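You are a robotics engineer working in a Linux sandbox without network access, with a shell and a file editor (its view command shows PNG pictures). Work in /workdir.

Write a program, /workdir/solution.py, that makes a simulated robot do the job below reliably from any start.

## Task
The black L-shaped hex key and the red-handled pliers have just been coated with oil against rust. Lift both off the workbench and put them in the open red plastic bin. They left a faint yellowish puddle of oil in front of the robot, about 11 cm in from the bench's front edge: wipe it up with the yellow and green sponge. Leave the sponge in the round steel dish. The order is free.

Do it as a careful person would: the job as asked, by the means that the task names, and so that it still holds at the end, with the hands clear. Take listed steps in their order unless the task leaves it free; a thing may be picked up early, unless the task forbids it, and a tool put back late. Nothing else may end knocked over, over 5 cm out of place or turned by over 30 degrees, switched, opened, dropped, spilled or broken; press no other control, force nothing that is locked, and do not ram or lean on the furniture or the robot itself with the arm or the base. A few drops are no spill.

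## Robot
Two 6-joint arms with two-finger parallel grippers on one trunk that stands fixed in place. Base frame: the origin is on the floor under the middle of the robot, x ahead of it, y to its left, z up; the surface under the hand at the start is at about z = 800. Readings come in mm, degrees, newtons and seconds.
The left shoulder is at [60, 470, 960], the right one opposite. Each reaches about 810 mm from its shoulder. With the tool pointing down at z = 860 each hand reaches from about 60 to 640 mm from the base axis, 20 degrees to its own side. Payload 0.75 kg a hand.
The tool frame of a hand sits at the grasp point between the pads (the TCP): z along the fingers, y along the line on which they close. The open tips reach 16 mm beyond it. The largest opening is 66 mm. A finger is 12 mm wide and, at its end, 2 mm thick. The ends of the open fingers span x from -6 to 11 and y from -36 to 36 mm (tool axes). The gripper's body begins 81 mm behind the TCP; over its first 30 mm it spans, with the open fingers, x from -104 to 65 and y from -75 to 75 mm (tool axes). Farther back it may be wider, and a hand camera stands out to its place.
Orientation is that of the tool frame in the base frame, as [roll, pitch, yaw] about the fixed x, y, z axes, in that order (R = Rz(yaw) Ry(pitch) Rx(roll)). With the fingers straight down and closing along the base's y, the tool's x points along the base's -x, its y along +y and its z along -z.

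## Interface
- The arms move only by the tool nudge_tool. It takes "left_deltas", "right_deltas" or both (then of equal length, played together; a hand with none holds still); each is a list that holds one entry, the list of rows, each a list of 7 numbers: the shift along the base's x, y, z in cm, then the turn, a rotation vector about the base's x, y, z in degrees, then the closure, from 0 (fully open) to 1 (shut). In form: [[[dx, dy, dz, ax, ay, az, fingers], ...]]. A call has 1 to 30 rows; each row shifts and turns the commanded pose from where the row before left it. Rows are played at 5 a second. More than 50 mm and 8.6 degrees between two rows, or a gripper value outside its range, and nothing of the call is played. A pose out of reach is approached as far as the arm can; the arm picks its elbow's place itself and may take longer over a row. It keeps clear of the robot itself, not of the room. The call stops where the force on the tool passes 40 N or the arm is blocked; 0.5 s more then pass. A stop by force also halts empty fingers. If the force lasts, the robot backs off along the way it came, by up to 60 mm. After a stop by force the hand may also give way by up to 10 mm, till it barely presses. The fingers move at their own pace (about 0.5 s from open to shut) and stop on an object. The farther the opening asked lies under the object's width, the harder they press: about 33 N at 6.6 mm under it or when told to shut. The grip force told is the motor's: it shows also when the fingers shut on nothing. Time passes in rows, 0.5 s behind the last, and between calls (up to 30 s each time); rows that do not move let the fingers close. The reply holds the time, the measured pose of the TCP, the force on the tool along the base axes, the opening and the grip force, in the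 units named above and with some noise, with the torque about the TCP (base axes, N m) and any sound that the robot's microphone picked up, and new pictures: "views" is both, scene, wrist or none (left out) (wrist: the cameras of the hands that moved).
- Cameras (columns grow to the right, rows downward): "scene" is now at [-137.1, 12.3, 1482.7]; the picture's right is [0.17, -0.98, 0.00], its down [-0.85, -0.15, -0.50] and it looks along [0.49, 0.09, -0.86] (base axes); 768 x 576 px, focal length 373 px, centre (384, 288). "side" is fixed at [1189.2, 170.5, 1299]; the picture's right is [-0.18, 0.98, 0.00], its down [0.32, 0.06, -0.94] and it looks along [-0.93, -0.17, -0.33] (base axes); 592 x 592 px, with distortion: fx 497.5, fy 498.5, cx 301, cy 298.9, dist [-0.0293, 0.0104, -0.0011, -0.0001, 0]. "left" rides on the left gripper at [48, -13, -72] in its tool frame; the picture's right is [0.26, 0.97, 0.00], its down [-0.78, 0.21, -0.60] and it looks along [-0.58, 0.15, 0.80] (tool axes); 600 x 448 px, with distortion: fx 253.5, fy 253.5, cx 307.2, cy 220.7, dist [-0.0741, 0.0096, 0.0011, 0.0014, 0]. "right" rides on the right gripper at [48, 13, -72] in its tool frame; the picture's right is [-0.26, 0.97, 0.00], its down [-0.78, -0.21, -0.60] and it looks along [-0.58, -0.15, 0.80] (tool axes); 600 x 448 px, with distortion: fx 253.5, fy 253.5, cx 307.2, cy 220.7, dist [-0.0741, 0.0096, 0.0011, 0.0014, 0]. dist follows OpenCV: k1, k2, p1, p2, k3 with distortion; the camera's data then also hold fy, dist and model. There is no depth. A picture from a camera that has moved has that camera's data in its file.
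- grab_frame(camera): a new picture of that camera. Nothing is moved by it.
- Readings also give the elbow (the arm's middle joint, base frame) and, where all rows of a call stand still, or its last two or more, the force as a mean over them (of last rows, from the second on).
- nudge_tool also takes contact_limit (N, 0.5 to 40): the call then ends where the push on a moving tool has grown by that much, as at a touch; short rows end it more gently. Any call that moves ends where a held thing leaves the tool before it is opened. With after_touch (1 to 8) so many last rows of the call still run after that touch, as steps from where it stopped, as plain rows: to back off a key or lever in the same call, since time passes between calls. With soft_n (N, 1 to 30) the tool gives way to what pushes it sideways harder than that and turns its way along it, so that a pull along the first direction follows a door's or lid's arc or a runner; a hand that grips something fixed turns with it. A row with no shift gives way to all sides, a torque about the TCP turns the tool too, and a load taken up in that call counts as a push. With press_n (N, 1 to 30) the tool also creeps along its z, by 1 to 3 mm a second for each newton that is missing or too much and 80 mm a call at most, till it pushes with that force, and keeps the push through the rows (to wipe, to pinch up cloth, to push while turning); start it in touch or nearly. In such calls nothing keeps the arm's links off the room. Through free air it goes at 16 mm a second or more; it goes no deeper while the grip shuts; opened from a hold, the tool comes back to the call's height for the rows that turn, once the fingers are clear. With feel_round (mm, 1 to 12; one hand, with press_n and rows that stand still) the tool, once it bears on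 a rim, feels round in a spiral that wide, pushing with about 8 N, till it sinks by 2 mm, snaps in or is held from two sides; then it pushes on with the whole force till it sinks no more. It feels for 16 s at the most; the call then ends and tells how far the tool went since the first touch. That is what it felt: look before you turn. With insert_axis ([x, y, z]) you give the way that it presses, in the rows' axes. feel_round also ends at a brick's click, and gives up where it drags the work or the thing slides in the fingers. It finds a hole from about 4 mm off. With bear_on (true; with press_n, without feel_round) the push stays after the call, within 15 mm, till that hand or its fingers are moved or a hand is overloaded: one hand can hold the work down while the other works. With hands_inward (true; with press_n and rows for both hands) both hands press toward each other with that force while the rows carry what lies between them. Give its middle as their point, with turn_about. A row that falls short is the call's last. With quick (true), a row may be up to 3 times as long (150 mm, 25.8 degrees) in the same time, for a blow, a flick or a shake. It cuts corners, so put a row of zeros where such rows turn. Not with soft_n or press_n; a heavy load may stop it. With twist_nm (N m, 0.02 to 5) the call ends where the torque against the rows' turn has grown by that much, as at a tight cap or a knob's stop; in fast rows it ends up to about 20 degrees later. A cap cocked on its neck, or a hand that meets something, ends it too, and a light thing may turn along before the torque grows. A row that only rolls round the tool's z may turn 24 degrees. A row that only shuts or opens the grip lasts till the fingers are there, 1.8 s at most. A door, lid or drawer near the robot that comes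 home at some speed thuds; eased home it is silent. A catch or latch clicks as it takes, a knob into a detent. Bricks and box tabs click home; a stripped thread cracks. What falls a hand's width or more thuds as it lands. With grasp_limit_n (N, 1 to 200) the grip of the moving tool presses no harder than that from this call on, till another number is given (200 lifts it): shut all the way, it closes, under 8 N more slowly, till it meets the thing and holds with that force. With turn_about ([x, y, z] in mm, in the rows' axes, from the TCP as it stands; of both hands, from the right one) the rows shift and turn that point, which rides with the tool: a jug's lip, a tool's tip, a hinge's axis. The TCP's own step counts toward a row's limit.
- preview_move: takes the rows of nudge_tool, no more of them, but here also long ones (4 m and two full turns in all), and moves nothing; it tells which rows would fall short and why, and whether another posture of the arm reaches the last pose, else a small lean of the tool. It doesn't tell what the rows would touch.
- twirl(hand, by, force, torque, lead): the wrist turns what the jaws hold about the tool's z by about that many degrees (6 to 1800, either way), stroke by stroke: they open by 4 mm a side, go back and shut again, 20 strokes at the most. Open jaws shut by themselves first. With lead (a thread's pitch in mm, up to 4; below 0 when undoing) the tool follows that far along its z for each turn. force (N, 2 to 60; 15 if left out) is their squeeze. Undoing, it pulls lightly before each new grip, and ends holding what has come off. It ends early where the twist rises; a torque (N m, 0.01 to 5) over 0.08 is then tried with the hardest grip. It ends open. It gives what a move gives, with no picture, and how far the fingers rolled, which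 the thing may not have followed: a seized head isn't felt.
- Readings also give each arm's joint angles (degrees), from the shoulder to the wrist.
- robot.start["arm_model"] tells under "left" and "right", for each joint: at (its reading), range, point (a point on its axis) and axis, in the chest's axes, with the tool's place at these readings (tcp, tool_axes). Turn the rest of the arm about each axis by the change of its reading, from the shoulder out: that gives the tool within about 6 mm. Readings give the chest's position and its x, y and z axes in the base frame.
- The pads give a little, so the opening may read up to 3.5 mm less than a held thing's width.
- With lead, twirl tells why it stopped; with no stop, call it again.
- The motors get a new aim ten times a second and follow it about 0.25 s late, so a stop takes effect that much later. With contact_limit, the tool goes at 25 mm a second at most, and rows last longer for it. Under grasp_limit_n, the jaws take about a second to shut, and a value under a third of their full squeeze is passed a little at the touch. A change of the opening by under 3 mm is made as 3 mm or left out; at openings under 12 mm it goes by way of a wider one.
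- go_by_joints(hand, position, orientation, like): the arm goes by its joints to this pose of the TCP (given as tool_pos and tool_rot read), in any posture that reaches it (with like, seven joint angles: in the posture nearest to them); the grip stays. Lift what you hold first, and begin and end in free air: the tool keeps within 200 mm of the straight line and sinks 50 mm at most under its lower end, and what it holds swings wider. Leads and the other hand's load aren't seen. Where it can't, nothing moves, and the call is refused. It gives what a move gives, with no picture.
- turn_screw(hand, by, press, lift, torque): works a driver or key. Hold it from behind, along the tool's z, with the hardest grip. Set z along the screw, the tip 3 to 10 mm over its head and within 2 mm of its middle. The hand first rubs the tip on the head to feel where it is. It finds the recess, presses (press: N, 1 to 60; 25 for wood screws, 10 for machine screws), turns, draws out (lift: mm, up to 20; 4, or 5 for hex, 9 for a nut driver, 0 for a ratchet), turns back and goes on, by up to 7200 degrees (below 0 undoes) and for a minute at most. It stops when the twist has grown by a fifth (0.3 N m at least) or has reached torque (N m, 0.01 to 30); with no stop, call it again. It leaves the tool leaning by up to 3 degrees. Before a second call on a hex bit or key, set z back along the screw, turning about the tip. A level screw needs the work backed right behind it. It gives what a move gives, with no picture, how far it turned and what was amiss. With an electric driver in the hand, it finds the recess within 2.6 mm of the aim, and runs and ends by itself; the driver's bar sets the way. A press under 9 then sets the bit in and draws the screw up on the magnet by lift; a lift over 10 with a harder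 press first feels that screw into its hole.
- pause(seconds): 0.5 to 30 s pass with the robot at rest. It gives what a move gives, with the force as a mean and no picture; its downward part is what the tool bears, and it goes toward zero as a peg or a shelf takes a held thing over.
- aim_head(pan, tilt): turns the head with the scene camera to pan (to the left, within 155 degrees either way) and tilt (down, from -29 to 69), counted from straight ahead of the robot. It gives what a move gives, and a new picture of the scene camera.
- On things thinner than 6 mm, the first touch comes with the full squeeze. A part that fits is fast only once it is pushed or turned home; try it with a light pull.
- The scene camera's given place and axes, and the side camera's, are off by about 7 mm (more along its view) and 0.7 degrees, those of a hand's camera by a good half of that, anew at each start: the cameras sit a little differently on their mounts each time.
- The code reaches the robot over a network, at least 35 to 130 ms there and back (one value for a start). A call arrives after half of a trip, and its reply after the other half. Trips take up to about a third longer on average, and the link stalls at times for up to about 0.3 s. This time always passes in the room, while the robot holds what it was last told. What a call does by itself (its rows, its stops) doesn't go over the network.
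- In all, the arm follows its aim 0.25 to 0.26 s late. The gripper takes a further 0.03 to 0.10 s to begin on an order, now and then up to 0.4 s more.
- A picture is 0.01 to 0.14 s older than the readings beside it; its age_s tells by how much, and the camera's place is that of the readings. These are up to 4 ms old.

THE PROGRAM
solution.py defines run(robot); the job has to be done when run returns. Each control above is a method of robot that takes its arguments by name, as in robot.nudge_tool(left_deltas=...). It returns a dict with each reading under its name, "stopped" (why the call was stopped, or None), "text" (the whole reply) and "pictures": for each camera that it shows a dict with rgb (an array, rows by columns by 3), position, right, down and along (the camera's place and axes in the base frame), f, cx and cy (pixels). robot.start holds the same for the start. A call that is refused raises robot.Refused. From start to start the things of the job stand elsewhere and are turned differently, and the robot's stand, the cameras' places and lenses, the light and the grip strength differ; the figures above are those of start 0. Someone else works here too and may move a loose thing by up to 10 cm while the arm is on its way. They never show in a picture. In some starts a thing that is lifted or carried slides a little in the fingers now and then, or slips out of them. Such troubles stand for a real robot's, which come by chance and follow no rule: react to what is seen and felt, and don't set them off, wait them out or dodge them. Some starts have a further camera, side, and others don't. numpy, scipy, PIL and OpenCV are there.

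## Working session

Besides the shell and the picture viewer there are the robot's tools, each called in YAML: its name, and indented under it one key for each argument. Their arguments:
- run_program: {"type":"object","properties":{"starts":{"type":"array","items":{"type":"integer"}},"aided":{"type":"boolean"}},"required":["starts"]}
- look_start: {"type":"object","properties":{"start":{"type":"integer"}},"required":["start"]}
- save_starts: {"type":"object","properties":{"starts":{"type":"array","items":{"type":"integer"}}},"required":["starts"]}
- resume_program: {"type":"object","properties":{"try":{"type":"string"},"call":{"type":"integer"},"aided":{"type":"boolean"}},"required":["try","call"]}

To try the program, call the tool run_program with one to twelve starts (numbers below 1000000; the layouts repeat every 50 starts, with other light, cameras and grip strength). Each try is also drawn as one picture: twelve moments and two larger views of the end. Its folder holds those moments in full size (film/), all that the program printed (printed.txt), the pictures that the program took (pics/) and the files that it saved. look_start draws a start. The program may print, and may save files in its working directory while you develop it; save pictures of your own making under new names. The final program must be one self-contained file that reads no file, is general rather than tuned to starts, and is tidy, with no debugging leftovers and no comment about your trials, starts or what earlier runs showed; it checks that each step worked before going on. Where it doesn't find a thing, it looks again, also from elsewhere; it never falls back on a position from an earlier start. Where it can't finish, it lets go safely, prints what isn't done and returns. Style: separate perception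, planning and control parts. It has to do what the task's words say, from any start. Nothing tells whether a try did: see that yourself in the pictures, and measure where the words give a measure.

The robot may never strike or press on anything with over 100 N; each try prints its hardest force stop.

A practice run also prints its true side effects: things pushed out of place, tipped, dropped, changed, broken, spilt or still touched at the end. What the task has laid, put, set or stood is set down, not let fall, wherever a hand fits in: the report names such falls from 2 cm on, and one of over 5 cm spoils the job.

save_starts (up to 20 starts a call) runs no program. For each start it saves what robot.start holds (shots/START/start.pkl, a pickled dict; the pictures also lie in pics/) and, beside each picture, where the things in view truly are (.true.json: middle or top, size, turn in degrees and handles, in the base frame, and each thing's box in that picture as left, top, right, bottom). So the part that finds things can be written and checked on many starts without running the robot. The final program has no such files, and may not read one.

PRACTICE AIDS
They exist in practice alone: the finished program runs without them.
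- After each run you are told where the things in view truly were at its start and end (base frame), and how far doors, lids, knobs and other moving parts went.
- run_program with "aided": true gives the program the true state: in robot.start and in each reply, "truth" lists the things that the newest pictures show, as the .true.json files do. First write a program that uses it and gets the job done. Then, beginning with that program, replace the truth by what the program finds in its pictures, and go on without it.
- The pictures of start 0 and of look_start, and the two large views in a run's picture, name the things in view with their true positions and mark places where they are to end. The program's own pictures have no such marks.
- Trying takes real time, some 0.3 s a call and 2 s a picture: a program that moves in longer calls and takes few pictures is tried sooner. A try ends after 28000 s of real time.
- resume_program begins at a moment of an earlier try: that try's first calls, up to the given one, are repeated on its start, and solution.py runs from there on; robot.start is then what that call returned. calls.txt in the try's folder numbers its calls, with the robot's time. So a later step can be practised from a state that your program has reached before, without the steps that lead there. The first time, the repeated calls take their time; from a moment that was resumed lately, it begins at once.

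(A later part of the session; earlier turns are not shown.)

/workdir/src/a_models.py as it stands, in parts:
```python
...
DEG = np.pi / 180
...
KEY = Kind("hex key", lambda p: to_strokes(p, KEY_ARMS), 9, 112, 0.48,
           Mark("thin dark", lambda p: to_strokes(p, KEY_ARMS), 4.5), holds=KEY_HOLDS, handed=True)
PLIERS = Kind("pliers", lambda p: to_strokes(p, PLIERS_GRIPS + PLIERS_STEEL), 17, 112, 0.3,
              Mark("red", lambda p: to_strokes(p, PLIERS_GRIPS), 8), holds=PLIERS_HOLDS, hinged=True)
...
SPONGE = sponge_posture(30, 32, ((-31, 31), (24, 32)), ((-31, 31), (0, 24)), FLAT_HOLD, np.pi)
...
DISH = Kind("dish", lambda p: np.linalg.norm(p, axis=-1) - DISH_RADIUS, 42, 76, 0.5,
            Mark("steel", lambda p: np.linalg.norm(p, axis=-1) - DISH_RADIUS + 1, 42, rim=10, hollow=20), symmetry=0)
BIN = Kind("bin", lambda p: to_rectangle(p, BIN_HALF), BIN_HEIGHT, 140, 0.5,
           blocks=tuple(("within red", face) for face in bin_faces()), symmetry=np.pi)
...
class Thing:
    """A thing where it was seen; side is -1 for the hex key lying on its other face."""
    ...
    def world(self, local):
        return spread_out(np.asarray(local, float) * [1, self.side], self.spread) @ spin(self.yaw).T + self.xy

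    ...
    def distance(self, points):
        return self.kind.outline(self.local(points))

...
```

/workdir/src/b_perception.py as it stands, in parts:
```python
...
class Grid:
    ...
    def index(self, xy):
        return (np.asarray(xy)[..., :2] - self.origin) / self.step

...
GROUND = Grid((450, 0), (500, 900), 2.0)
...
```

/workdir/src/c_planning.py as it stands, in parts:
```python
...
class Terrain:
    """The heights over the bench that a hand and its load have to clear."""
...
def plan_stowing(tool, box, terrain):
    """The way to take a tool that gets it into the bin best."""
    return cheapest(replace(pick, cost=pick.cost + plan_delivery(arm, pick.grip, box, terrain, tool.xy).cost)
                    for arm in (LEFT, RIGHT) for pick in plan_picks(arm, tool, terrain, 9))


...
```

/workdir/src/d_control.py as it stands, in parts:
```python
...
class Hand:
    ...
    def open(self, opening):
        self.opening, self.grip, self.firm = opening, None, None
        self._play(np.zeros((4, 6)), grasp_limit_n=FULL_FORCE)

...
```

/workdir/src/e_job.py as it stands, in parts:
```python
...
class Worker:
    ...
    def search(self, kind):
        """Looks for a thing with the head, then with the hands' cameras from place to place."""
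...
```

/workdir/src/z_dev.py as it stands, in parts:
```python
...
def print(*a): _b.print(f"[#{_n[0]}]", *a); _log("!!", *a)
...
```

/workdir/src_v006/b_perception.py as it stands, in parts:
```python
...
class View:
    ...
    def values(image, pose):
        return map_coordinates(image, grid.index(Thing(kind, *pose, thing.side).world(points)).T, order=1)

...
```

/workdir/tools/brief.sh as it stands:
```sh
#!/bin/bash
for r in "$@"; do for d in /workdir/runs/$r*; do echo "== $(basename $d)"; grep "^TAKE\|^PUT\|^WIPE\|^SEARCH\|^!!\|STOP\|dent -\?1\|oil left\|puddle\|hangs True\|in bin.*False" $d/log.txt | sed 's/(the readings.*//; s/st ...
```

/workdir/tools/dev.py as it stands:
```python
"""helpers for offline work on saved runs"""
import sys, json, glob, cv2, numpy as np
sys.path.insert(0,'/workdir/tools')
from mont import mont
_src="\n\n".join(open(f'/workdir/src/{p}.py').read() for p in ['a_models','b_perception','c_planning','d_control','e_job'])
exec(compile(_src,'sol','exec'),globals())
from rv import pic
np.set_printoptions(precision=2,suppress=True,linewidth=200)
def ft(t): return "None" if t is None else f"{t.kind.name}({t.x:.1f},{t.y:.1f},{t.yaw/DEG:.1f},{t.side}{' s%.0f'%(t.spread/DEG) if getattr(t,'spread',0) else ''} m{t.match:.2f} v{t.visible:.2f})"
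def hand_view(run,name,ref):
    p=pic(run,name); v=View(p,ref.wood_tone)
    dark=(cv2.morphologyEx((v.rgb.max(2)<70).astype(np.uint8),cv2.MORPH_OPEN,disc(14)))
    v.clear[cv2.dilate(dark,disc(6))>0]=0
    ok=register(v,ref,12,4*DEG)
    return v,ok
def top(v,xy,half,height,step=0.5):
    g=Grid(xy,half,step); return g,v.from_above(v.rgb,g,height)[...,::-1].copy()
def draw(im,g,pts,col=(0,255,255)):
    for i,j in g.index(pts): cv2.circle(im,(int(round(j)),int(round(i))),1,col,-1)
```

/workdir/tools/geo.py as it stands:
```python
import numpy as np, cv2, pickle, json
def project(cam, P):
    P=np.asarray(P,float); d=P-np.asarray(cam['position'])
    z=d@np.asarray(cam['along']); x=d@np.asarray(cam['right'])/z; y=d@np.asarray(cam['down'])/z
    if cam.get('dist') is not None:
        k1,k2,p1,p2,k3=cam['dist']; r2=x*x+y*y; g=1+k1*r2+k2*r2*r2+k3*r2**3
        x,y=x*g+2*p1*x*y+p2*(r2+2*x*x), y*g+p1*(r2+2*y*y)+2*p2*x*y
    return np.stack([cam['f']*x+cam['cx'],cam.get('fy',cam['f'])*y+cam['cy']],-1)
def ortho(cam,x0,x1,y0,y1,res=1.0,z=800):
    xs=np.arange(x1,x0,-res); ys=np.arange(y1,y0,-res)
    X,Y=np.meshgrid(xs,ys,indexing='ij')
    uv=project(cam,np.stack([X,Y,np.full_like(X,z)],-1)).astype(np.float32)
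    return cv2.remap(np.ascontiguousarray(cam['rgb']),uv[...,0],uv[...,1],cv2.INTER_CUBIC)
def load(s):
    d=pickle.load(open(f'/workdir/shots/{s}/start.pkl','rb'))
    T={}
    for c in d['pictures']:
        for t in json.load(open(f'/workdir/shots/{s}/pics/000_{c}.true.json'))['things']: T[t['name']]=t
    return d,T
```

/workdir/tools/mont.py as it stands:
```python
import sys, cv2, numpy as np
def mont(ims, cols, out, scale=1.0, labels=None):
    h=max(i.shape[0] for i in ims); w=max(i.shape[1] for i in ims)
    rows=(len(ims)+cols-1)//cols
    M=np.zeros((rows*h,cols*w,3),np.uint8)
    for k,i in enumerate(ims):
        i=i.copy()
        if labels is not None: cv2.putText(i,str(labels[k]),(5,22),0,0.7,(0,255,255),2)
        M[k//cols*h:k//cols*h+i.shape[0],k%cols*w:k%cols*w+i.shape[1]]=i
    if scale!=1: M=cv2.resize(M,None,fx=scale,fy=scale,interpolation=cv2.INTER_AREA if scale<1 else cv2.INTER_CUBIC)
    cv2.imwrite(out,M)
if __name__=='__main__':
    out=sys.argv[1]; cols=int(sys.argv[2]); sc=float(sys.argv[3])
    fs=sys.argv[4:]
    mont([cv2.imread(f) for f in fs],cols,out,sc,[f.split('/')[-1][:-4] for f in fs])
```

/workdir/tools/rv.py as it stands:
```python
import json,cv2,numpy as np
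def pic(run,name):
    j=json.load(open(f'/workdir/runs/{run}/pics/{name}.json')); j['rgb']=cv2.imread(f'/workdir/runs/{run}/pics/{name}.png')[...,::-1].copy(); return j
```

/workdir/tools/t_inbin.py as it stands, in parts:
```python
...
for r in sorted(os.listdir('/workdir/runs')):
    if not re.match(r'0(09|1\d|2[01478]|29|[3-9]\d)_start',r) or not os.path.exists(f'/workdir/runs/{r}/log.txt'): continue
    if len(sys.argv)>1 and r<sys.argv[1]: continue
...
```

View /workdir/runs/028_start14/film.png

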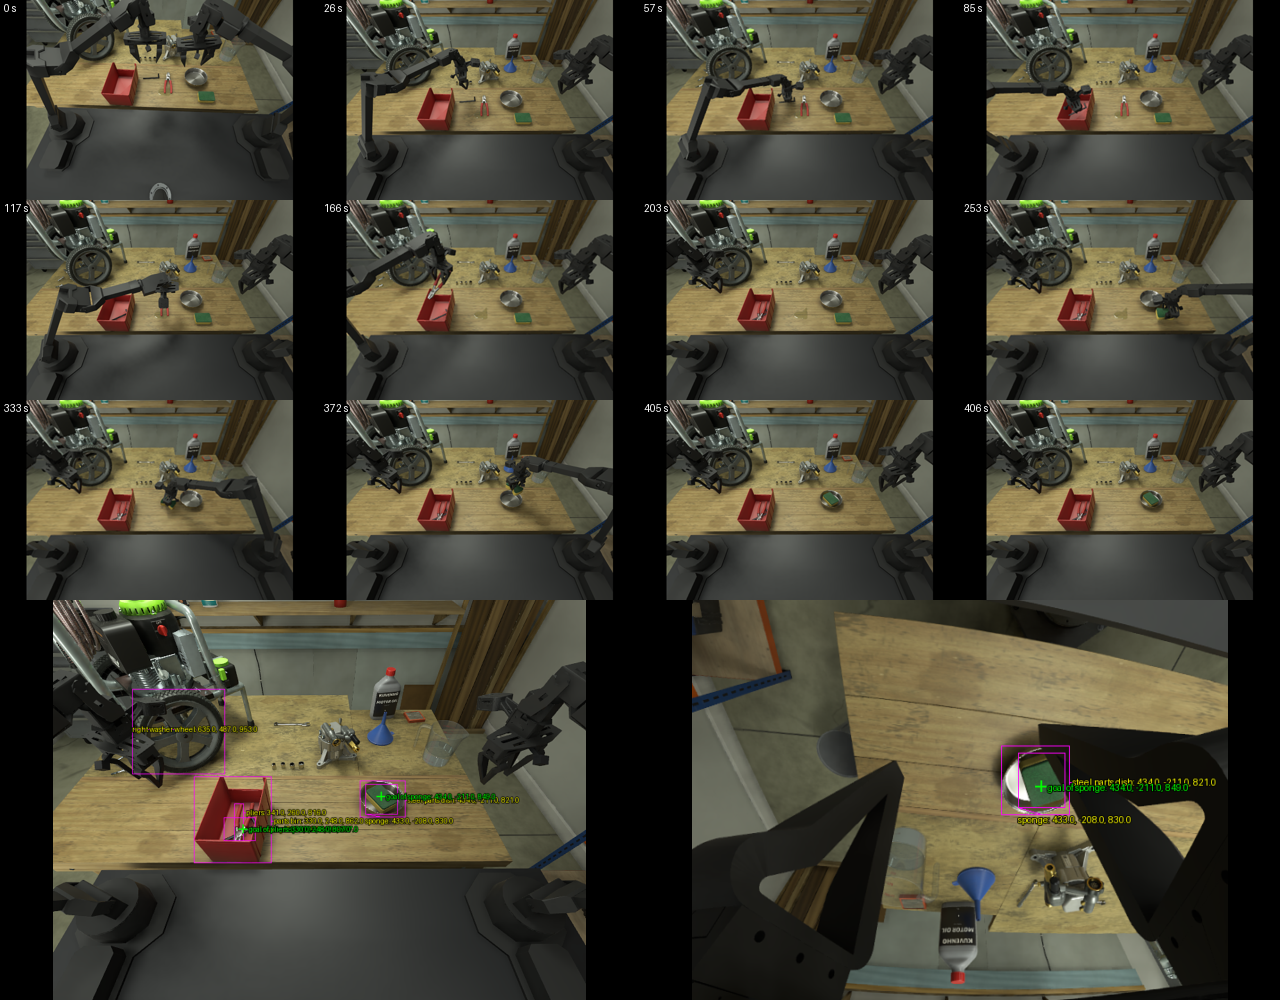

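```bash
cd /workdir && cp -r src src_v028 && sed -n '/#20 /,/#32 /p' runs/028_start11/log.txt | grep -v "track bin\|track dish" | cut -c1-200
```

```text
    #20 t40 left 2 rows [ 0.9 -4.  -8. ]  -> w 38.1 g 0.1 F [-20.7, 14.1, 0.6]  
      goal [583.5 108.  841. ] [-104.7  -19.5  -11.4] err [-1.7  3.3 -1.2] [0.2 0.4 0.4]
    #21 t41 left 2 rows [ 1.6 -3.2 -8. ]  -> w 38.1 g 0.0 F [-22.8, 14.4, 0.7]  
      goal [583.5 108.  831.8] [-104.7  -19.5  -11.4] err [-0.5  1.1 -0.8] [0.3 0.3 0.2]
    #22 t42 left 2 rows [ 0.4 -1.  -7. ]  -> w 38.1 g 0.0 F [-13.4, 10.2, 4.3]  
      goal [583.5 108.  824. ] [-104.7  -19.5  -11.4] err [ 0.9 -0.7  2.2] [ 0.   0.  -0.1]
    #23 t43 left 1 rows [0. 0. 0.] {'views': 'wrist'} -> w 38.1 g 0.0 F [-13.0, 9.5, 3.2]  
  look left ok=True shift [-0.6 22.2  5.9] twist [0.4 2.  0.8] pose [584.8 112.8 829.4] [-105.2  -18.6  -10.9] offs [array([ 0.8, -1. ,  3.1])]
  track hex key(572.8,67.3,75.3,-1 m0.70 v0.90) -> hex key(573.3,68.1,74.8,-1 m0.67 v0.94)
    #24 t45 left 3 rows [-0.6 -3.9 -8.1]  -> w 38.1 g 0.1 F [6.9, -3.3, 5.0]  
      goal [584.3 108.6 821.4] [-105.2  -19.6  -11.2] err [ 2.3 -1.1  3.3] [-0.4 -0.3 -0.5]
    #25 t46 left 2 rows [-2.1  1.  -7.9]  -> w 38.1 g 0.1 F [7.5, -5.2, 5.3]  
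      goal [584.3 108.6 816.7] [-105.2  -19.6  -11.2] err [-0.4 -0.3 -0.5] [ 0.1 -0.2 -0.3]
    #26 t47 left 2 rows [ 0.5  0.3 -3.1]  -> w 37.8 g 0.0 F [-21.6, 13.1, 2.9]  
      goal [584.3 108.6 813. ] [-105.2  -19.6  -11.2] err [-1.4 -0.  -0.2] [ 0.2 -0.1  0.1]
    #27 t48 left 2 rows [ 1.4 -0.  -8. ]  -> w 39.0 g 2.6 F [-29.7, 20.9, 11.8]  
      goal [584.3 108.6 804.8] [-105.2  -19.6  -11.2] err [-0.1 -0.2  7.7] [ 0.1 -0.   0.3]
    #28 t48 left 1 rows [0.  0.  5.6]  -> w 38.7 g 2.2 F [-6.3, 5.6, 8.9]  
      goal [584.2 108.4 818.1] [-105.1  -19.7  -10.9] err [-0.2  0.  -5.6] [-0.   0.   0.1]
!! Looking again: the left hand met something on its way down.
TAKE left hex key at (42, 0) turn 180 lean -16 roll 16 open 38 cost 10.9 [584.3 108.6 806.6] [254.8 -19.6 -11.2]
    #29 t54 left 2 rows [ 0.  0. 12.]  -> w 65.9 g 0.0 F [-25.7, 17.1, 0.1]  
      goal [584.  108.5 824.5] [-105.1  -19.6  -10.8] err [-0.1  1.3 -7.8] [-0.1  0.4  0.1]
    #30 t54 left 2 rows [ 0.1 -1.2 12. ]  -> w 65.9 g 0.0 F [3.1, -0.6, 0.0]  
      goal [584.  108.5 828.7] [-105.1  -19.6  -10.8] err [-1.9  1.  -9.2] [-0.2  0.6  0.7]
    #31 t56 left 2 rows [ 1.7 -0.8 11.9]  -> w 65.9 g 0.1 F [9.2, -5.7, -3.5]  
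      goal [584.  108.5 831.4] [-105.1  -19.6  -10.8] err [-1.4  0.  -8.9] [0.2 0.4 0.8]
    #32 t56 left 2 rows [ 1.2  0.1 11.9]  -> w 65.9 g 0.0 F [21.0, -13.8, -4.1]  
```

run_program:
  starts: [17,18,19,20,21,22]

```text
start 17: the program ran to its end; ended at 466 s after 356 calls; force stops 0; side effects: none; picture: runs/029_start17/film.png
truly, at the start (base frame, mm): hex key middle [580.0, 108.0, 805.0], turned 23.0 degrees; parts bin middle [385.0, 246.0, 862.0], turned 33.0 degrees; pliers middle [451.0, -88.0, 808.0], turned 0.0 degrees; sponge middle [369.0, -248.0, 816.0]; steel parts dish middle [540.0, -250.0, 821.0], turned -90.0 degrees
truly, at the end (base frame, mm): hex key middle [424.0, 138.0, 809.0], turned 33.0 degrees; parts bin middle [413.0, 153.0, 862.0], turned 34.0 degrees; pliers middle [413.0, 169.0, 816.0], turned 121.0 degrees; sponge middle [540.0, -253.0, 830.0]; steel parts dish middle [540.0, -250.0, 821.0], turned -90.0 degrees
truly, parts that move: right washer wheel turns from 0 (shut) to 360 (open) degrees: 0 at the start, 0 to 0 on the way, 0 at the end; new pump inlet nut turns from 0 (shut) to 360 (open) degrees: -0 at the start, -0 to -0 on the way, -0 at the end; new pump soap barb slides from 0 (shut) to 0 (open) mm: 0 at the start, 0 to 0 on the way, 0 at the end; oil filler neck slides from 0 (shut) to 0 (open) mm: -0 at the start, -0 to -0 on the way, -0 at the end
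[#7] Looking again: something on the bench has moved.
[#7] Looking again: the hex key can't be reached.
[#356] Done.

start 18: the program ran to its end; ended at 447 s after 333 calls; force stops 0; side effects: none; picture: runs/029_start18/film.png
truly, at the start (base frame, mm): hex key middle [567.0, 48.0, 805.0], turned 119.0 degrees; parts bin middle [370.0, 237.0, 862.0], turned -123.0 degrees; pliers middle [451.0, -138.0, 808.0], turned 0.0 degrees; sponge middle [337.0, -322.0, 816.0]; steel parts dish middle [540.0, -300.0, 821.0], turned -90.0 degrees; new pump inlet nut middle [661.0, -157.0, 937.0], turned to -0.0 degrees (shut 0.0, open 360.0)
truly, at the end (base frame, mm): hex key middle [348.0, 255.0, 809.0], turned 39.0 degrees; parts bin middle [370.0, 237.0, 862.0], turned -123.0 degrees; pliers middle [364.0, 233.0, 819.0], turned -35.0 degrees; sponge middle [538.0, -288.0, 830.0]; steel parts dish middle [540.0, -300.0, 821.0], turned -90.0 degrees; right washer wheel middle [685.0, 387.0, 953.0], turned to 0.0 degrees (shut 0.0, open 360.0)
truly, parts that move: new pump inlet nut turns from 0 (shut) to 360 (open) degrees: -0 at the start, -0 to -0 on the way, -0 at the end; right washer wheel turns from 0 (shut) to 360 (open) degrees: 0 at the start, 0 to 0 on the way, 0 at the end; new pump soap barb slides from 0 (shut) to 0 (open) mm: 0 at the start, 0 to 0 on the way, 0 at the end
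[#95] Looking again: a close look showed the pliers elsewhere.
[#114] Looking again: a close look showed the pliers elsewhere.
[#333] Done.

start 19: the program ran to its end; ended at 443 s after 343 calls; force stops 0; side effects: pliers was let fall 2 cm into its place; picture: runs/029_start19/film.png
truly, at the start (base frame, mm): hex key middle [459.0, 14.0, 805.0], turned 131.0 degrees; parts bin middle [282.0, 261.0, 862.0], turned 7.0 degrees; pliers middle [405.0, -83.0, 808.0], turned -176.0 degrees; sponge middle [341.0, -279.0, 816.0]; steel parts dish middle [487.0, -351.0, 821.0], turned 92.0 degrees; new pump inlet nut middle [611.0, -107.0, 937.0], turned to -0.0 degrees (shut 0.0, open 360.0); socket middle [615.0, 58.0, 813.0], turned -75.0 degrees; new pump soap barb middle [703.0, -184.0, 880.0], slid to 0.0 (shut 0.0, open 0.0); socket middle [619.0, 22.0, 813.0], turned -55.0 degrees
truly, at the end (base frame, mm): hex key middle [296.0, 231.0, 809.0], turned 173.0 degrees; parts bin middle [281.0, 266.0, 862.0], turned 7.0 degrees; pliers middle [270.0, 265.0, 814.0], turned -84.0 degrees; sponge middle [487.0, -352.0, 830.0]; steel parts dish middle [487.0, -351.0, 821.0], turned 92.0 degrees; right washer wheel middle [635.0, 437.0, 953.0], turned to 0.0 degrees (shut 0.0, open 360.0)
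truly, parts that move: new pump inlet nut turns from 0 (shut) to 360 (open) degrees: -0 at the start, -0 to -0 on the way, -0 at the end; new pump soap barb slides from 0 (shut) to 0 (open) mm: 0 at the start, 0 to 0 on the way, 0 at the end; right washer wheel turns from 0 (shut) to 360 (open) degrees: 0 at the start, 0 to 0 on the way, 0 at the end
[#343] Done.

start 20: the program ran to its end; ended at 382 s after 285 calls; force stops 0; side effects: none; picture: runs/029_start20/film.png
truly, at the start (base frame, mm): hex key middle [469.0, 81.0, 805.0], turned -19.0 degrees; parts bin middle [316.0, 296.0, 862.0], turned -122.0 degrees; pliers middle [401.0, -38.0, 808.0], turned 0.0 degrees; sponge middle [327.0, -130.0, 816.0]; steel parts dish middle [450.0, -324.0, 821.0], turned 127.0 degrees; new pump inlet nut middle [611.0, -57.0, 937.0], turned to -0.0 degrees (shut 0.0, open 360.0)
truly, at the end (base frame, mm): hex key middle [353.0, 281.0, 809.0], turned -4.0 degrees; parts bin middle [315.0, 296.0, 862.0], turned -122.0 degrees; pliers middle [330.0, 294.0, 820.0], turned 150.0 degrees; sponge middle [451.0, -324.0, 830.0]; steel parts dish middle [450.0, -324.0, 821.0], turned 127.0 degrees; right washer wheel middle [636.0, 486.0, 953.0], turned to 0.0 degrees (shut 0.0, open 360.0)
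truly, parts that move: new pump inlet nut turns from 0 (shut) to 360 (open) degrees: -0 at the start, -0 to -0 on the way, -0 at the end; right washer wheel turns from 0 (shut) to 360 (open) degrees: 0 at the start, 0 to 0 on the way, 0 at the end; new pump soap barb slides from 0 (shut) to 0 (open) mm: 0 at the start, 0 to 0 on the way, 0 at the end
[#285] Done.

start 21: the program ran to its end; ended at 433 s after 346 calls; force stops 0; side effects: none; picture: runs/029_start21/film.png
truly, at the start (base frame, mm): hex key middle [460.0, 25.0, 805.0], turned -77.0 degrees; parts bin middle [332.0, 170.0, 862.0], turned -82.0 degrees; pliers middle [401.0, -88.0, 808.0], turned 0.0 degrees; sponge middle [306.0, -281.0, 816.0]; steel parts dish middle [461.0, -278.0, 821.0], turned -80.0 degrees; new pump inlet nut middle [611.0, -107.0, 937.0], turned to -0.0 degrees (shut 0.0, open 360.0); socket middle [615.0, 58.0, 813.0], turned -75.0 degrees; socket middle [619.0, 94.0, 813.0], turned -95.0 degrees; socket middle [619.0, 22.0, 813.0], turned -55.0 degrees; socket middle [615.0, 130.0, 813.0], turned -115.0 degrees
truly, at the end (base frame, mm): hex key middle [370.0, 154.0, 809.0], turned -99.0 degrees; parts bin middle [332.0, 170.0, 862.0], turned -82.0 degrees; pliers middle [332.0, 168.0, 818.0], turned 9.0 degrees; sponge middle [462.0, -285.0, 830.0]; steel parts dish middle [461.0, -278.0, 821.0], turned -80.0 degrees; right washer wheel middle [636.0, 436.0, 953.0], turned to 0.0 degrees (shut 0.0, open 360.0)
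truly, parts that move: new pump inlet nut turns from 0 (shut) to 360 (open) degrees: -0 at the start, -0 to -0 on the way, -0 at the end; right washer wheel turns from 0 (shut) to 360 (open) degrees: 0 at the start, 0 to 0 on the way, 0 at the end; new pump soap barb slides from 0 (shut) to 0 (open) mm: 0 at the start, 0 to 0 on the way, 0 at the end
[#346] Done.

start 22: the program ran to its end; ended at 403 s after 302 calls; force stops 0; side effects: pliers was let fall 3 cm into its place; picture: runs/029_start22/film.png
truly, at the start (base frame, mm): hex key middle [479.0, -14.0, 805.0], turned -176.0 degrees; parts bin middle [315.0, 304.0, 862.0], turned -1.0 degrees; pliers middle [399.0, -66.0, 808.0], turned -83.0 degrees; sponge middle [269.0, -243.0, 816.0]; steel parts dish middle [552.0, -313.0, 821.0], turned 89.0 degrees; new pump inlet nut middle [611.0, -107.0, 937.0], turned to -0.0 degrees (shut 0.0, open 360.0); socket middle [615.0, 58.0, 813.0], turned -75.0 degrees; new pump soap barb middle [703.0, -184.0, 880.0], slid to 0.0 (shut 0.0, open 0.0); socket middle [619.0, 22.0, 813.0], turned -55.0 degrees; socket middle [619.0, 94.0, 813.0], turned -95.0 degrees; socket middle [615.0, 130.0, 813.0], turned -115.0 degrees
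truly, at the end (base frame, mm): hex key middle [330.0, 301.0, 809.0], turned -61.0 degrees; parts bin middle [315.0, 304.0, 862.0], turned -1.0 degrees; pliers middle [305.0, 329.0, 817.0], turned -91.0 degrees; sponge middle [552.0, -320.0, 830.0]; steel parts dish middle [552.0, -313.0, 821.0], turned 89.0 degrees; right washer wheel middle [635.0, 437.0, 953.0], turned to 0.0 degrees (shut 0.0, open 360.0)
truly, parts that move: new pump inlet nut turns from 0 (shut) to 360 (open) degrees: -0 at the start, -0 to -0 on the way, -0 at the end; new pump soap barb slides from 0 (shut) to 0 (open) mm: 0 at the start, 0 to 0 on the way, 0 at the end; right washer wheel turns from 0 (shut) to 360 (open) degrees: 0 at the start, 0 to 0 on the way, 0 at the end
[#302] Done.
```

```bash
cd /workdir && tools/brief.sh 029_start17 029_start18 029_start22; grep -h "oil left" runs/029*/log.txt; sed -n 1,40p runs/029_start17/log.txt | grep -v "^      goal" | cut -c1-260
```

```text
== 029_start17
TAKE left hex key at (28, 0) turn 180 lean -24 roll 8 open 38 cost 11.0 [576.   82.7 804.7] [292.5 -19.1 -16.6]
!! Looking again: something on the bench has moved.
!! Looking again: the hex key can't be reached.
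TAKE left hex key at (90, 0) turn 180 lean -32 roll -24 open 38 cost 32.0 [552.2 140.  810.4] [292.5 -38.8   9.9]
PUT left hex key cost 6.1 [394.3 171.4 847.4] [301.6  -8.5  -5.2]
TAKE right pliers at (-27, 0) turn 0 lean -8 roll 0 open 66 cost 19.7 [439.3 -77.8 800.7] [-0.6 -0.1 -8. ]
PUT right pliers cost 19.4 [320.  -27.  800.7] [90.  8. -0.]
TAKE left pliers at (-27, 0) turn 180 lean -16 roll 0 open 66 cost 15.2 [321.2 -27.3 801.4] [269.9 -16.    0. ]
PUT left pliers cost 13.9 [414.  162.4 834. ] [301.6   0.    0. ]
  puddle [378.7 -62.3] area 6828 strength 0.089
TAKE right sponge at (0, 0) turn 0 lean -16 roll 0 open 66 cost 4.1 [ 364.4 -247.5  809. ] [-49.2 -12.1 -10.4]
WIPE right cost 2.8 [ 417.2 -141.1  809. ] [ 30.    8.  -13.9] [[[417.0, -141.0], [334.0, 3.0]], [[442.0, -127.0], [395.0, -44.0]], [[392.0, -156.0], [309.0, -11.0]]]
PUT right sponge cost 0.5 [ 534.5 -251.1  823. ] [ 30.    8.  -13.9]
  oil left 0 mm2; film max 0.005 mean -0.004 of 0.089
!! Done.
== 029_start18
TAKE left hex key at (0, 22) turn 90 lean -32 roll 8 open 38 cost 15.0 [604.2  80.  805.3] [299.4 -24.  -22.7]
PUT left hex key cost 3.6 [376.5 216.1 822.4] [223.6   0.    0. ]
TAKE right pliers at (-27, 0) turn 0 lean -8 roll 0 open 66 cost 19.1 [ 440.7 -128.9  800.7] [ 0.  0. -8.]
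!! Looking again: a close look showed the pliers elsewhere.
TAKE left pliers at (-27, 0) turn 0 lean -32 roll 0 open 66 cost 15.5 [ 388.9 -104.7  802.6] [307.  -25.6 -19.3]
!! Looking again: a close look showed the pliers elsewhere.
TAKE left pliers at (-27, 0) turn 0 lean -32 roll 0 open 66 cost 15.8 [ 390.3 -107.6  802.6] [310.  -24.5 -20.6]
PUT left pliers cost 11.5 [362.2 238.8 843.5] [328.6  -5.2  -8.5]
  puddle [377.4 -99.7] area 7364 strength 0.098
TAKE right sponge at (0, 0) turn 0 lean 0 roll 0 open 66 cost 0.6 [ 337.7 -321.9  809. ] [113.   0.   0.]
WIPE right cost 0.1 [ 441.6 -162.6  809. ] [45.  0.  0.] [[[442.0, -163.0], [324.0, -45.0]], [[416.0, -188.0], [304.0, -77.0]], [[467.0, -137.0], [350.0, -20.0]]]
PUT right sponge cost 0.5 [ 538.9 -298.9  823. ] [15.  0.  0.]
  oil left 0 mm2; film max 0.013 mean -0.002 of 0.098
!! Done.
== 029_start22
TAKE left hex key at (28, 0) turn 180 lean 16 roll -8 open 38 cost 10.5 [491.7  19.8 804. ] [453.8 -15.4  -9. ]
PUT left hex key cost 6.3 [302.8 308.9 830.1] [570.1   6.9   4. ]
TAKE left pliers at (-27, 0) turn 0 lean -32 roll 0 open 66 cost 14.6 [402.1 -46.9 802.6] [275.9 -31.8  -3.3]
PUT left pliers cost 11.5 [314.7 338.9 843.5] [270.1 -10.   -0. ]
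  puddle [416.5  13.6] area 5488 strength 0.102
TAKE right sponge at (0, 0) turn 0 lean -24 roll 0 open 66 cost 2.7 [ 269.  -234.4  809. ] [83.8 23.9 -2.6]
WIPE right cost 0.4 [478.3 -19.1 809. ] [ 60.   20.8 -12. ] [[[478.0, -19.0], [357.0, 51.0]], [[462.0, -47.0], [341.0, 23.0]], [[474.0, 20.0], [373.0, 78.0]]]
PUT right sponge cost 0.5 [ 551.1 -304.6  823. ] [ 15.    6.2 -23.2]
  oil left 0 mm2; film max 0.008 mean -0.001 of 0.102
!! Done.
  oil left 0 mm2; film max 0.005 mean -0.004 of 0.089
  oil left 0 mm2; film max 0.013 mean -0.002 of 0.098
  oil left 0 mm2; film max 0.005 mean -0.004 of 0.080
  oil left 0 mm2; film max 0.009 mean -0.001 of 0.103
  oil left 0 mm2; film max 0.008 mean -0.001 of 0.108
  oil left 0 mm2; film max 0.008 mean -0.001 of 0.102
    #1 t3 left 12 rows [ -2.2 273.8 -15.2]  -> w 66.0 g 0.1 F [9.3, -5.5, 5.3]  
    #2 t6 right 10 rows [  10.3 -246.2  -36.8]  -> w 66.0 g 0.0 F [9.6, 5.0, 7.4]  
  survey #4 moved=True bin(389.0,253.6,301.3,1 m0.94 v1.00) sponge0(364.4,-247.5,-49.2,1 m0.80 v1.00) dish(534.5,-251.1,-2.7,1 m0.74 v1.00) pliers(466.3,-78.1,-0.6,1 m0.71 v1.00) hex key(586.7,56.9,112.5,-1 m0.69 v1.00)
  edge 262.0
TAKE left hex key at (28, 0) turn 180 lean -24 roll 8 open 38 cost 11.0 [576.   82.7 804.7] [292.5 -19.1 -16.6]
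    #6 t18 left 18 rows [ 300.4 -292.4 -121.7]  -> w 66.0 g 0.0 F [-18.0, 13.9, -2.7]  
  track bin(389.0,253.6,301.3,1 m0.94 v1.00) -> bin(407.8,188.9,301.6,1 m0.93 v1.00)
  track sponge0(364.4,-247.5,-49.2,1 m0.80 v1.00) -> sponge0(364.4,-247.7,-49.5,1 m0.80 v1.00)
  track dish(534.5,-251.1,-2.7,1 m0.74 v1.00) -> dish(534.7,-251.3,-2.2,1 m0.73 v1.00)
  track pliers(466.3,-78.1,-0.6,1 m0.71 v1.00) -> pliers(466.9,-78.1,-0.6,1 m0.70 v1.00)
  track hex key(586.7,56.9,112.5,-1 m0.69 v1.00) -> hex key(586.1,57.0,112.5,-1 m0.67 v0.66)
  survey #7 moved=True bin(407.8,188.9,301.6,1 m0.93 v1.00) sponge0(364.4,-247.5,-49.2,1 m0.80 v1.00) dish(534.5,-251.1,-2.7,1 m0.74 v1.00) pliers(466.3,-78.1,-0.6,1 m0.71 v1.00) hex key(586.7,56.9,112.5,-1 m0.69 v1.00)
!! Looking again: something on the bench has moved.
!! Looking again: the hex key can't be reached.
    #8 t23 left 2 rows [-0.2  0.2 30.2]  -> w 66.0 g 0.1 F [-10.3, 7.8, -7.4]  
    #9 t26 left 17 rows [-298.3  290.   107.6]  -> w 66.0 g 0.1 F [8.4, -5.4, 6.2]  
  track bin(407.8,188.9,301.6,1 m0.93 v1.00) -> bin(414.0,162.4,301.6,1 m0.93 v1.00)
  track sponge0(364.4,-247.5,-49.2,1 m0.80 v1.00) -> sponge0(364.5,-248.0,-49.9,1 m0.80 v1.00)
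  track dish(534.5,-251.1,-2.7,1 m0.74 v1.00) -> dish(534.7,-251.4,-2.6,1 m0.75 v1.00)
  track pliers(466.3,-78.1,-0.6,1 m0.71 v1.00) -> pliers(466.8,-78.1,-0.6,1 m0.72 v1.00)
  track hex key(586.7,56.9,112.5,-1 m0.69 v1.00) -> hex key(586.2,57.4,110.7,-1 m0.66 v0.46)
  survey #10 moved=True bin(414.0,162.4,301.6,1 m0.93 v1.00) sponge0(364.4,-247.5,-49.2,1 m0.80 v1.00) dish(534.5,-251.1,-2.7,1 m0.74 v1.00) pliers(466.3,-78.1,-0.6,1 m0.71 v1.00) hex key(586.7,56.9,112.5,-1 m0.69 v1.00)
TAKE left hex key at (90, 0) turn 180 lean -32 roll -24 open 38 cost 32.0 [552.2 140.  810.4] [292.5 -38.8   9.9]
    #11 t35 left 15 rows [ 281.2 -227.  -128.1]  -> w 66.0 g 0.0 F [-21.2, 7.8, -3.8]  
  track bin(414.0,162.4,301.6,1 m0.93 v1.00) -> bin(415.3,160.5,301.7,1 m0.93 v1.00)
  track sponge0(364.4,-247.5,-49.2,1 m0.80 v1.00) -> sponge0(364.5,-247.6,-50.4,1 m0.80 v1.00)
  track dish(534.5,-251.1,-2.7,1 m0.74 v1.00) -> dish(534.7,-251.2,-2.7,1 m0.74 v1.00)
  track pliers(466.3,-78.1,-0.6,1 m0.71 v1.00) -> pliers(466.9,-78.1,-0.6,1 m0.71 v1.00)
  track hex key(586.7,56.9,112.5,-1 m0.69 v1.00) -> hex key(586.2,57.4,111.0,-1 m0.66 v0.46)
  survey #12 moved=False 
    #13 t39 left 1 rows [0. 0. 0.] {'views': 'wrist'} -> w 66.0 g 0.0 F [-8.3, 2.4, 1.1]  
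  look left ok=True shift [ 0.5  3.8 -0.9] twist [ 0.5  1.7 -0.2] pose [547.1 148.5 969. ] [-66.1 -40.8   4.7] offs [array([ 0.7,  2.7, -1.2])]
  track hex key(586.7,56.9,112.5,-1 m0.69 v1.00) -> hex key(587.0,55.5,111.4,-1 m0.74 v0.58)
    #14 t40 left 3 rows [  6.5  -9.1 -15. ]  -> w 38.0 g 0.0 F [-15.4, 7.3, -1.0]  
```

run_program:
  starts: [23,26,27,28,29,1]

```text
start 23: the program ran to its end; ended at 381 s after 293 calls; force stops 0; side effects: pliers was let fall 2 cm into its place; picture: runs/030_start23/film.png
truly, at the start (base frame, mm): hex key middle [465.0, 105.0, 805.0], turned 117.0 degrees; parts bin middle [364.0, 319.0, 862.0], turned -89.0 degrees; pliers middle [451.0, -38.0, 808.0], turned 0.0 degrees; sponge middle [324.0, -240.0, 816.0]; steel parts dish middle [486.0, -251.0, 821.0], turned -111.0 degrees; new pump inlet nut middle [661.0, -57.0, 937.0], turned to -0.0 degrees (shut 0.0, open 360.0)
truly, at the end (base frame, mm): hex key middle [362.0, 325.0, 809.0], turned 34.0 degrees; parts bin middle [358.0, 318.0, 862.0], turned -89.0 degrees; pliers middle [384.0, 325.0, 816.0], turned -179.0 degrees; sponge middle [491.0, -257.0, 830.0]; steel parts dish middle [486.0, -251.0, 821.0], turned -110.0 degrees
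truly, parts that move: new pump inlet nut turns from 0 (shut) to 360 (open) degrees: -0 at the start, -0 to -0 on the way, -0 at the end; new pump soap barb slides from 0 (shut) to 0 (open) mm: 0 at the start, 0 to 0 on the way, 0 at the end; right washer wheel turns from 0 (shut) to 360 (open) degrees: 0 at the start, 0 to 0 on the way, 0 at the end
[#293] Done.

start 26: the program ran to its end; ended at 468 s after 358 calls; force stops 0; side effects: none; picture: runs/030_start26/film.png
truly, at the start (base frame, mm): hex key middle [568.0, 15.0, 805.0], turned -1.0 degrees; parts bin middle [349.0, 279.0, 862.0], turned -172.0 degrees; pliers middle [451.0, -88.0, 808.0], turned 0.0 degrees; sponge middle [352.0, -205.0, 816.0]; steel parts dish middle [499.0, -341.0, 821.0], turned -174.0 degrees; new pump inlet nut middle [661.0, -107.0, 937.0], turned to -0.0 degrees (shut 0.0, open 360.0)
truly, at the end (base frame, mm): hex key middle [354.0, 245.0, 809.0], turned -69.0 degrees; parts bin middle [349.0, 279.0, 862.0], turned -172.0 degrees; pliers middle [352.0, 296.0, 817.0], turned 96.0 degrees; sponge middle [504.0, -352.0, 830.0]; steel parts dish middle [499.0, -341.0, 821.0], turned -174.0 degrees; right washer wheel middle [686.0, 436.0, 953.0], turned to 0.0 degrees (shut 0.0, open 360.0)
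truly, parts that move: new pump inlet nut turns from 0 (shut) to 360 (open) degrees: -0 at the start, -0 to -0 on the way, -0 at the end; right washer wheel turns from 0 (shut) to 360 (open) degrees: 0 at the start, 0 to 0 on the way, 0 at the end; new pump soap barb slides from 0 (shut) to 0 (open) mm: 0 at the start, 0 to 0 on the way, 0 at the end
[#358] Done.

start 27: the program ran to its end; ended at 479 s after 346 calls; force stops 0; side effects: none; picture: runs/030_start27/film.png
truly, at the start (base frame, mm): hex key middle [533.0, 1.0, 805.0], turned 4.0 degrees; parts bin middle [355.0, 202.0, 862.0], turned -6.0 degrees; pliers middle [401.0, -88.0, 808.0], turned 0.0 degrees; sponge middle [295.0, -200.0, 816.0]; steel parts dish middle [490.0, -250.0, 821.0], turned -90.0 degrees; new pump inlet nut middle [611.0, -107.0, 937.0], turned to -0.0 degrees (shut 0.0, open 360.0)
truly, at the end (base frame, mm): hex key middle [365.0, 210.0, 809.0], turned -81.0 degrees; parts bin middle [356.0, 202.0, 862.0], turned -5.0 degrees; pliers middle [352.0, 210.0, 819.0], turned -96.0 degrees; sponge middle [493.0, -252.0, 830.0]; steel parts dish middle [490.0, -250.0, 821.0], turned -90.0 degrees; right washer wheel middle [635.0, 437.0, 953.0], turned to 0.0 degrees (shut 0.0, open 360.0)
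truly, parts that move: new pump inlet nut turns from 0 (shut) to 360 (open) degrees: -0 at the start, -0 to -0 on the way, -0 at the end; right washer wheel turns from 0 (shut) to 360 (open) degrees: 0 at the start, 0 to 0 on the way, 0 at the end; new pump soap barb slides from 0 (shut) to 0 (open) mm: 0 at the start, 0 to 0 on the way, 0 at the end
[#346] Done.

start 28: the program ran to its end; ended at 377 s after 285 calls; force stops 0; side effects: none; picture: runs/030_start28/film.png
truly, at the start (base frame, mm): hex key middle [469.0, 92.0, 805.0], turned -46.0 degrees; parts bin middle [333.0, 285.0, 862.0], turned -101.0 degrees; pliers middle [401.0, -38.0, 808.0], turned 0.0 degrees; sponge middle [255.0, -142.0, 816.0]; steel parts dish middle [469.0, -300.0, 821.0], turned 170.0 degrees; new pump inlet nut middle [611.0, -57.0, 937.0], turned to -0.0 degrees (shut 0.0, open 360.0)
truly, at the end (base frame, mm): hex key middle [326.0, 294.0, 809.0], turned 19.0 degrees; parts bin middle [328.0, 287.0, 862.0], turned -101.0 degrees; pliers middle [350.0, 293.0, 816.0], turned 172.0 degrees; sponge middle [470.0, -299.0, 830.0]; steel parts dish middle [469.0, -300.0, 821.0], turned 170.0 degrees; right washer wheel middle [635.0, 487.0, 953.0], turned to 0.0 degrees (shut 0.0, open 360.0)
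truly, parts that move: new pump inlet nut turns from 0 (shut) to 360 (open) degrees: -0 at the start, -0 to -0 on the way, -0 at the end; right washer wheel turns from 0 (shut) to 360 (open) degrees: 0 at the start, 0 to 0 on the way, 0 at the end; new pump soap barb slides from 0 (shut) to 0 (open) mm: 0 at the start, 0 to 0 on the way, 0 at the end
[#285] Done.

start 29: the program ran to its end; ended at 468 s after 346 calls; force stops 0; side effects: pliers was let fall 2 cm into its place; picture: runs/030_start29/film.png
truly, at the start (base frame, mm): hex key middle [483.0, 79.0, 805.0], turned 13.0 degrees; parts bin middle [381.0, 328.0, 862.0], turned 42.0 degrees; pliers middle [450.0, -23.0, 808.0], turned 1.0 degrees; sponge middle [358.0, -154.0, 816.0]; steel parts dish middle [540.0, -200.0, 821.0], turned -90.0 degrees; new pump inlet nut middle [661.0, -57.0, 937.0], turned to -0.0 degrees (shut 0.0, open 360.0)
truly, at the end (base frame, mm): hex key middle [336.0, 351.0, 809.0], turned 164.0 degrees; parts bin middle [387.0, 326.0, 862.0], turned 42.0 degrees; pliers middle [389.0, 330.0, 816.0], turned 136.0 degrees; sponge middle [542.0, -199.0, 830.0]; steel parts dish middle [540.0, -200.0, 821.0], turned -90.0 degrees
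truly, parts that move: new pump inlet nut turns from 0 (shut) to 360 (open) degrees: -0 at the start, -0 to -0 on the way, -0 at the end; new pump soap barb slides from 0 (shut) to 0 (open) mm: 0 at the start, 0 to 0 on the way, 0 at the end; right washer wheel turns from 0 (shut) to 360 (open) degrees: 0 at the start, 0 to 0 on the way, 0 at the end
[#202] Looking again: a finger landed on the sponge.
[#346] Done.

start 1: the program ran to its end; ended at 487 s after 341 calls; force stops 0; side effects: none; picture: runs/030_start1/film.png
truly, at the start (base frame, mm): hex key middle [411.0, 142.0, 805.0], turned 86.0 degrees; parts bin middle [357.0, 303.0, 862.0], turned 6.0 degrees; pliers middle [401.0, -38.0, 808.0], turned 0.0 degrees; sponge middle [317.0, -152.0, 816.0]; steel parts dish middle [490.0, -200.0, 821.0], turned -90.0 degrees; new pump inlet nut middle [611.0, -57.0, 937.0], turned to -0.0 degrees (shut 0.0, open 360.0); socket middle [615.0, 108.0, 813.0], turned -75.0 degrees
truly, at the end (base frame, mm): hex key middle [342.0, 342.0, 809.0], turned 124.0 degrees; parts bin middle [357.0, 303.0, 862.0], turned 6.0 degrees; pliers middle [364.0, 302.0, 816.0], turned 95.0 degrees; sponge middle [488.0, -189.0, 830.0]; steel parts dish middle [490.0, -200.0, 821.0], turned -90.0 degrees; right washer wheel middle [636.0, 486.0, 953.0], turned to 0.0 degrees (shut 0.0, open 360.0)
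truly, parts that move: new pump inlet nut turns from 0 (shut) to 360 (open) degrees: -0 at the start, -0 to -0 on the way, -0 at the end; right washer wheel turns from 0 (shut) to 360 (open) degrees: 0 at the start, 0 to 0 on the way, 0 at the end; new pump soap barb slides from 0 (shut) to 0 (open) mm: 0 at the start, 0 to 0 on the way, 0 at the end
[#115] Looking again: the pliers slipped out of the fingers.
[#341] Done.
```

```bash
cd /workdir && cat tools/t_plan.py; grep -h "oil left" runs/030*/log.txt; python3 - <<'P'
import re,glob
# moves seen by the program: big jumps between consecutive sightings of resting things
for f in sorted(glob.glob('/workdir/runs/0[123]*/log.txt')):
    L=open(f).read()
    for m in re.finditer(r"track (\w[\w ]*?)\d?\(([-\d.]+),([-\d.]+),([-\d.]+)[^)]*\) -> [\w ]+\(([-\d.]+),([-\d.]+),([-\d.]+)",L):
        a=list(map(float,m.groups()[1:])); d=((a[0]-a[3])**2+(a[1]-a[4])**2)**.5
        if d>35 and 'start' in f: print(f.split('/')[3],m[1],a[:3],a[3:],round(d))
P
```

```text
import sys,time
sys.path.insert(0,'tools')
from geo import load
exec("\n".join(open(f'src/{p}.py').read() for p in ['a_models','b_perception','c_planning']))
np.set_printoptions(precision=0,suppress=True,linewidth=200)
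def fg(p):
    if not p: return 'NONE'
    g=p.grip; return f"{p.arm.name[0]} {g.hold.point} t{g.turn/DEG:.0f} l{g.lean/DEG:.0f} r{g.roll/DEG:.0f} o{g.opening} c{p.cost:.1f}"
def things_of(T):
    c=T['sponge']['corners']; e=np.diff(np.array(c)[:3,:2],axis=0); e=e[np.argmax(np.linalg.norm(e,axis=1))]
    out={}
    for k,n,loc,yaw,side in ((BIN,'parts bin',(0,0),T['parts bin']['yaw']-90,1),(KEY,'hex key',(53,16.5),T['hex key']['yaw']+90,-1),(PLIERS,'pliers',(-17,-7),T['pliers']['yaw'],1),(SPONGE,'sponge',(0,0),np.degrees(np.arctan2(e[1],e[0])),1),(DISH,'steel parts dish',(0,0),0,1)):
        t=Thing(k,0,0,yaw*DEG,side); out[k]=Thing(k,*(T[n]['centre'][:2]-t.world(loc)),yaw*DEG,side)
    return out
if __name__=='__main__':
  for s in map(int,sys.argv[1:]):
    d,T=load(s); th=things_of(T)
    v=View(d['pictures']['scene']); v.hide(th[BIN].solids(),8); ground=[front_edge(v),np.zeros(GROUND.shape,np.float32)]
    oil=th[PLIERS].world(np.array([-97,22])+Grid((0,0),40,5).points.reshape(-1,2)); oil=oil[np.linalg.norm(oil-oil.mean(0),axis=1)<42]
    out=f'{s:2d}'
    for kind in (KEY,PLIERS):
        t0=time.time(); thing=th.pop(kind); terrain=Terrain(*ground,th.values())
        picks=[p for arm in (LEFT,RIGHT) for p in plan_picks(arm,thing,terrain,9)]
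        res=[(p,plan_delivery(p.arm,p.grip,th[BIN],terrain,thing.xy)) for p in picks]
        if not res: out+=' | NO PICK'; continue
        p,q=min(res,key=lambda r:r[0].cost+r[1].cost)
        out+=f" | {fg(p)} -> {q.cost:.1f} "+(f"{'bin' if th[BIN].distance(q.pose[:2])<0 else 'relay'} {q.pose[:3]} {q.pose[3:]/DEG}" if q else '')+f" {time.time()-t0:.0f}s"
    t0=time.time(); thing=th.pop(SPONGE); terrain=Terrain(*ground,th.values())
    res=[(p,plan_wipe(p.arm,p.grip,oil,terrain),plan_dish(p.arm,p.grip,th[DISH],terrain)) for arm in (LEFT,RIGHT) for p in plan_picks(arm,thing,terrain,10)]
    p,w,q=min(res,key=lambda r:sum(x.cost for x in r))
    print(out,f"| {fg(p)} wipe {w.cost:.1f} dish {q.cost:.1f} {time.time()-t0:.0f}s",flush=True)
  oil left 0 mm2; film max 0.017 mean -0.002 of 0.119
  oil left 0 mm2; film max 0.008 mean -0.000 of 0.111
  oil left 0 mm2; film max 0.007 mean -0.001 of 0.108
  oil left 0 mm2; film max 0.011 mean -0.000 of 0.116
  oil left 0 mm2; film max 0.008 mean -0.002 of 0.129
  oil left 0 mm2; film max 0.008 mean -0.002 of 0.129
010_start12 pliers [379.0, -86.9, 187.8] [334.8, -77.4, 238.6] 45
010_start24 pliers [464.7, -130.4, 186.6] [421.9, -95.1, 228.9] 55
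010_start25 pliers [527.4, -70.3, 0.2] [543.2, -141.6, 3.6] 73
011_start2 sponge [377.6, -257.6, 214.2] [401.6, -294.9, 34.6] 44
011_start2 sponge [401.5, -295.1, 34.0] [367.1, -255.2, 33.4] 53
011_start2 sponge [317.0, -241.2, 25.2] [329.8, -284.1, 24.2] 45
016_start2 pliers [430.4, -58.0, 86.9] [376.0, -0.4, 124.7] 79
018_start10 hex key [583.3, 70.9, 155.6] [488.6, 114.4, 335.0] 104
018_start2 pliers [405.5, -57.8, 93.9] [474.2, -70.3, 84.3] 70
018_start25 bin [429.0, 278.7, 324.6] [482.2, 313.4, 323.4] 64
018_start25 sponge [396.0, 0.8, -106.3] [351.6, 7.3, -107.5] 45
021_start0 sponge [264.1, -188.0, 172.0] [312.2, -204.4, 172.0] 51
021_start0 sponge [312.2, -204.4, 172.0] [360.1, -227.6, 172.0] 53
021_start0 sponge [360.1, -227.6, 172.0] [414.4, -251.7, 172.0] 59
021_start0 sponge [434.9, -545.0, 44.2] [480.2, -593.3, 44.6] 66
021_start0 sponge [480.2, -593.3, 44.6] [430.9, -548.1, 34.8] 67
024_start6 pliers [316.9, 14.3, 105.5] [385.0, 17.3, 104.9] 68
024_start6 pliers [358.1, -6.3, 79.3] [299.6, -109.0, 284.5] 118
024_start6 pliers [299.6, -109.0, 284.5] [356.7, -5.3, 80.0] 118
024_start8 pliers [417.4, -20.9, 0.2] [492.2, -53.3, 12.0] 82
024_start9 pliers [440.5, -80.1, 0.2] [484.2, -39.0, 43.7] 60
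028_start13 bin [357.0, 194.0, 231.8] [402.6, 127.0, 229.7] 81
028_start15 pliers [320.5, -43.8, -74.8] [381.9, -50.4, 311.5] 62
028_start55 pliers [429.4, -71.5, 0.2] [461.6, -12.8, 24.9] 67
029_start17 bin [389.0, 253.6, 301.3] [407.8, 188.9, 301.6] 67
029_start18 pliers [469.6, -129.4, 0.4] [405.1, -126.2, 307.0] 65
```

```bash
cd /workdir && cat > tools/t_moves.py <<'P'
"""Monte Carlo: a thing is moved; is there still a plan?"""
import sys,re,os,time; sys.path.insert(0,'/workdir/tools')
from dev import *
def layouts():
    out={}
    for r in sorted(os.listdir('/workdir/runs')):
        m=re.match(r'(0\d\d)_start(\d+)$',r)
        if not m or int(m[1])<18 or not os.path.exists(f'/workdir/runs/{r}/ground.png') or not os.path.exists(f'/workdir/runs/{r}/log.txt'): continue
        L=open(f'/workdir/runs/{r}/log.txt').read()
        s=re.search(r'survey #4 moved=True (.*)',L); e=re.search(r'edge ([\d.]+)',L)
        if not s or not e: continue
        th={}
        for n,x,y,a,side in re.findall(r'(bin|sponge0|dish|pliers|hex key)\(([-\d.]+),([-\d.]+),([-\d.]+),(-?1)',s[1]):
            k={'bin':BIN,'sponge0':SPONGE,'dish':DISH,'pliers':PLIERS,'hex key':KEY}[n]; th[k]=Thing(k,float(x),float(y),float(a)*DEG,int(side))
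        if len(th)==5: out[int(m[2])%50]=(th,float(e[1]),cv2.imread(f'/workdir/runs/{r}/ground.png',0)[::-1,::-1].astype(np.float32))
    return out
def moved(rng,th,edge,clutter,kind):
    for _ in range(200):
        a,d=rng.uniform(0,2*np.pi),rng.uniform(55,100); t=th[kind]
        n=replace(t,x=t.x+d*np.cos(a),y=t.y+d*np.sin(a),yaw=t.yaw+rng.uniform(-50,50)*DEG*(kind is not BIN))
        f=n.world(n.kind.footprint); ij=np.round(GROUND.index(f)).astype(int)
        if f[:,0].min()<edge or clutter[ij[:,0],ij[:,1]].max()>0: continue
        if all(o.distance(f).min()>12 and n.distance(o.world(o.kind.footprint)).min()>12 for k,o in th.items() if k!=kind): return n
if __name__=='__main__':
    rng=np.random.default_rng(int(sys.argv[1])); Ls=layouts(); print(sorted(Ls))
    for s,(th0,edge,clutter) in sorted(Ls.items()):
        for kind in (BIN,BIN,KEY,PLIERS):
            th=dict(th0); n=moved(rng,th,edge,clutter,kind)
            if not n: continue
            th[kind]=n; res=[]
            for tool in (KEY,PLIERS):
                t=th.pop(tool)
                if kind is BIN or kind is tool:
                    p=plan_stowing(t,th[BIN],Terrain(edge,clutter,th.values())); res.append(f"{tool.name} {p.cost:.0f}")
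            print(s,kind.name,ft(n),res,flush=True)
P
timeout 570 python3 tools/t_moves.py 1 > /tmp/mv1.txt; head -1 /tmp/mv1.txt; wc -l /tmp/mv1.txt; grep inf /tmp/mv1.txt
```

```text
[0, 1, 2, 3, 5, 6, 7, 8, 9, 10, 11, 12, 13, 14, 15, 16, 17, 18, 19, 20, 21, 22, 23, 24, 25, 26, 27, 28, 29]
105 /tmp/mv1.txt
```

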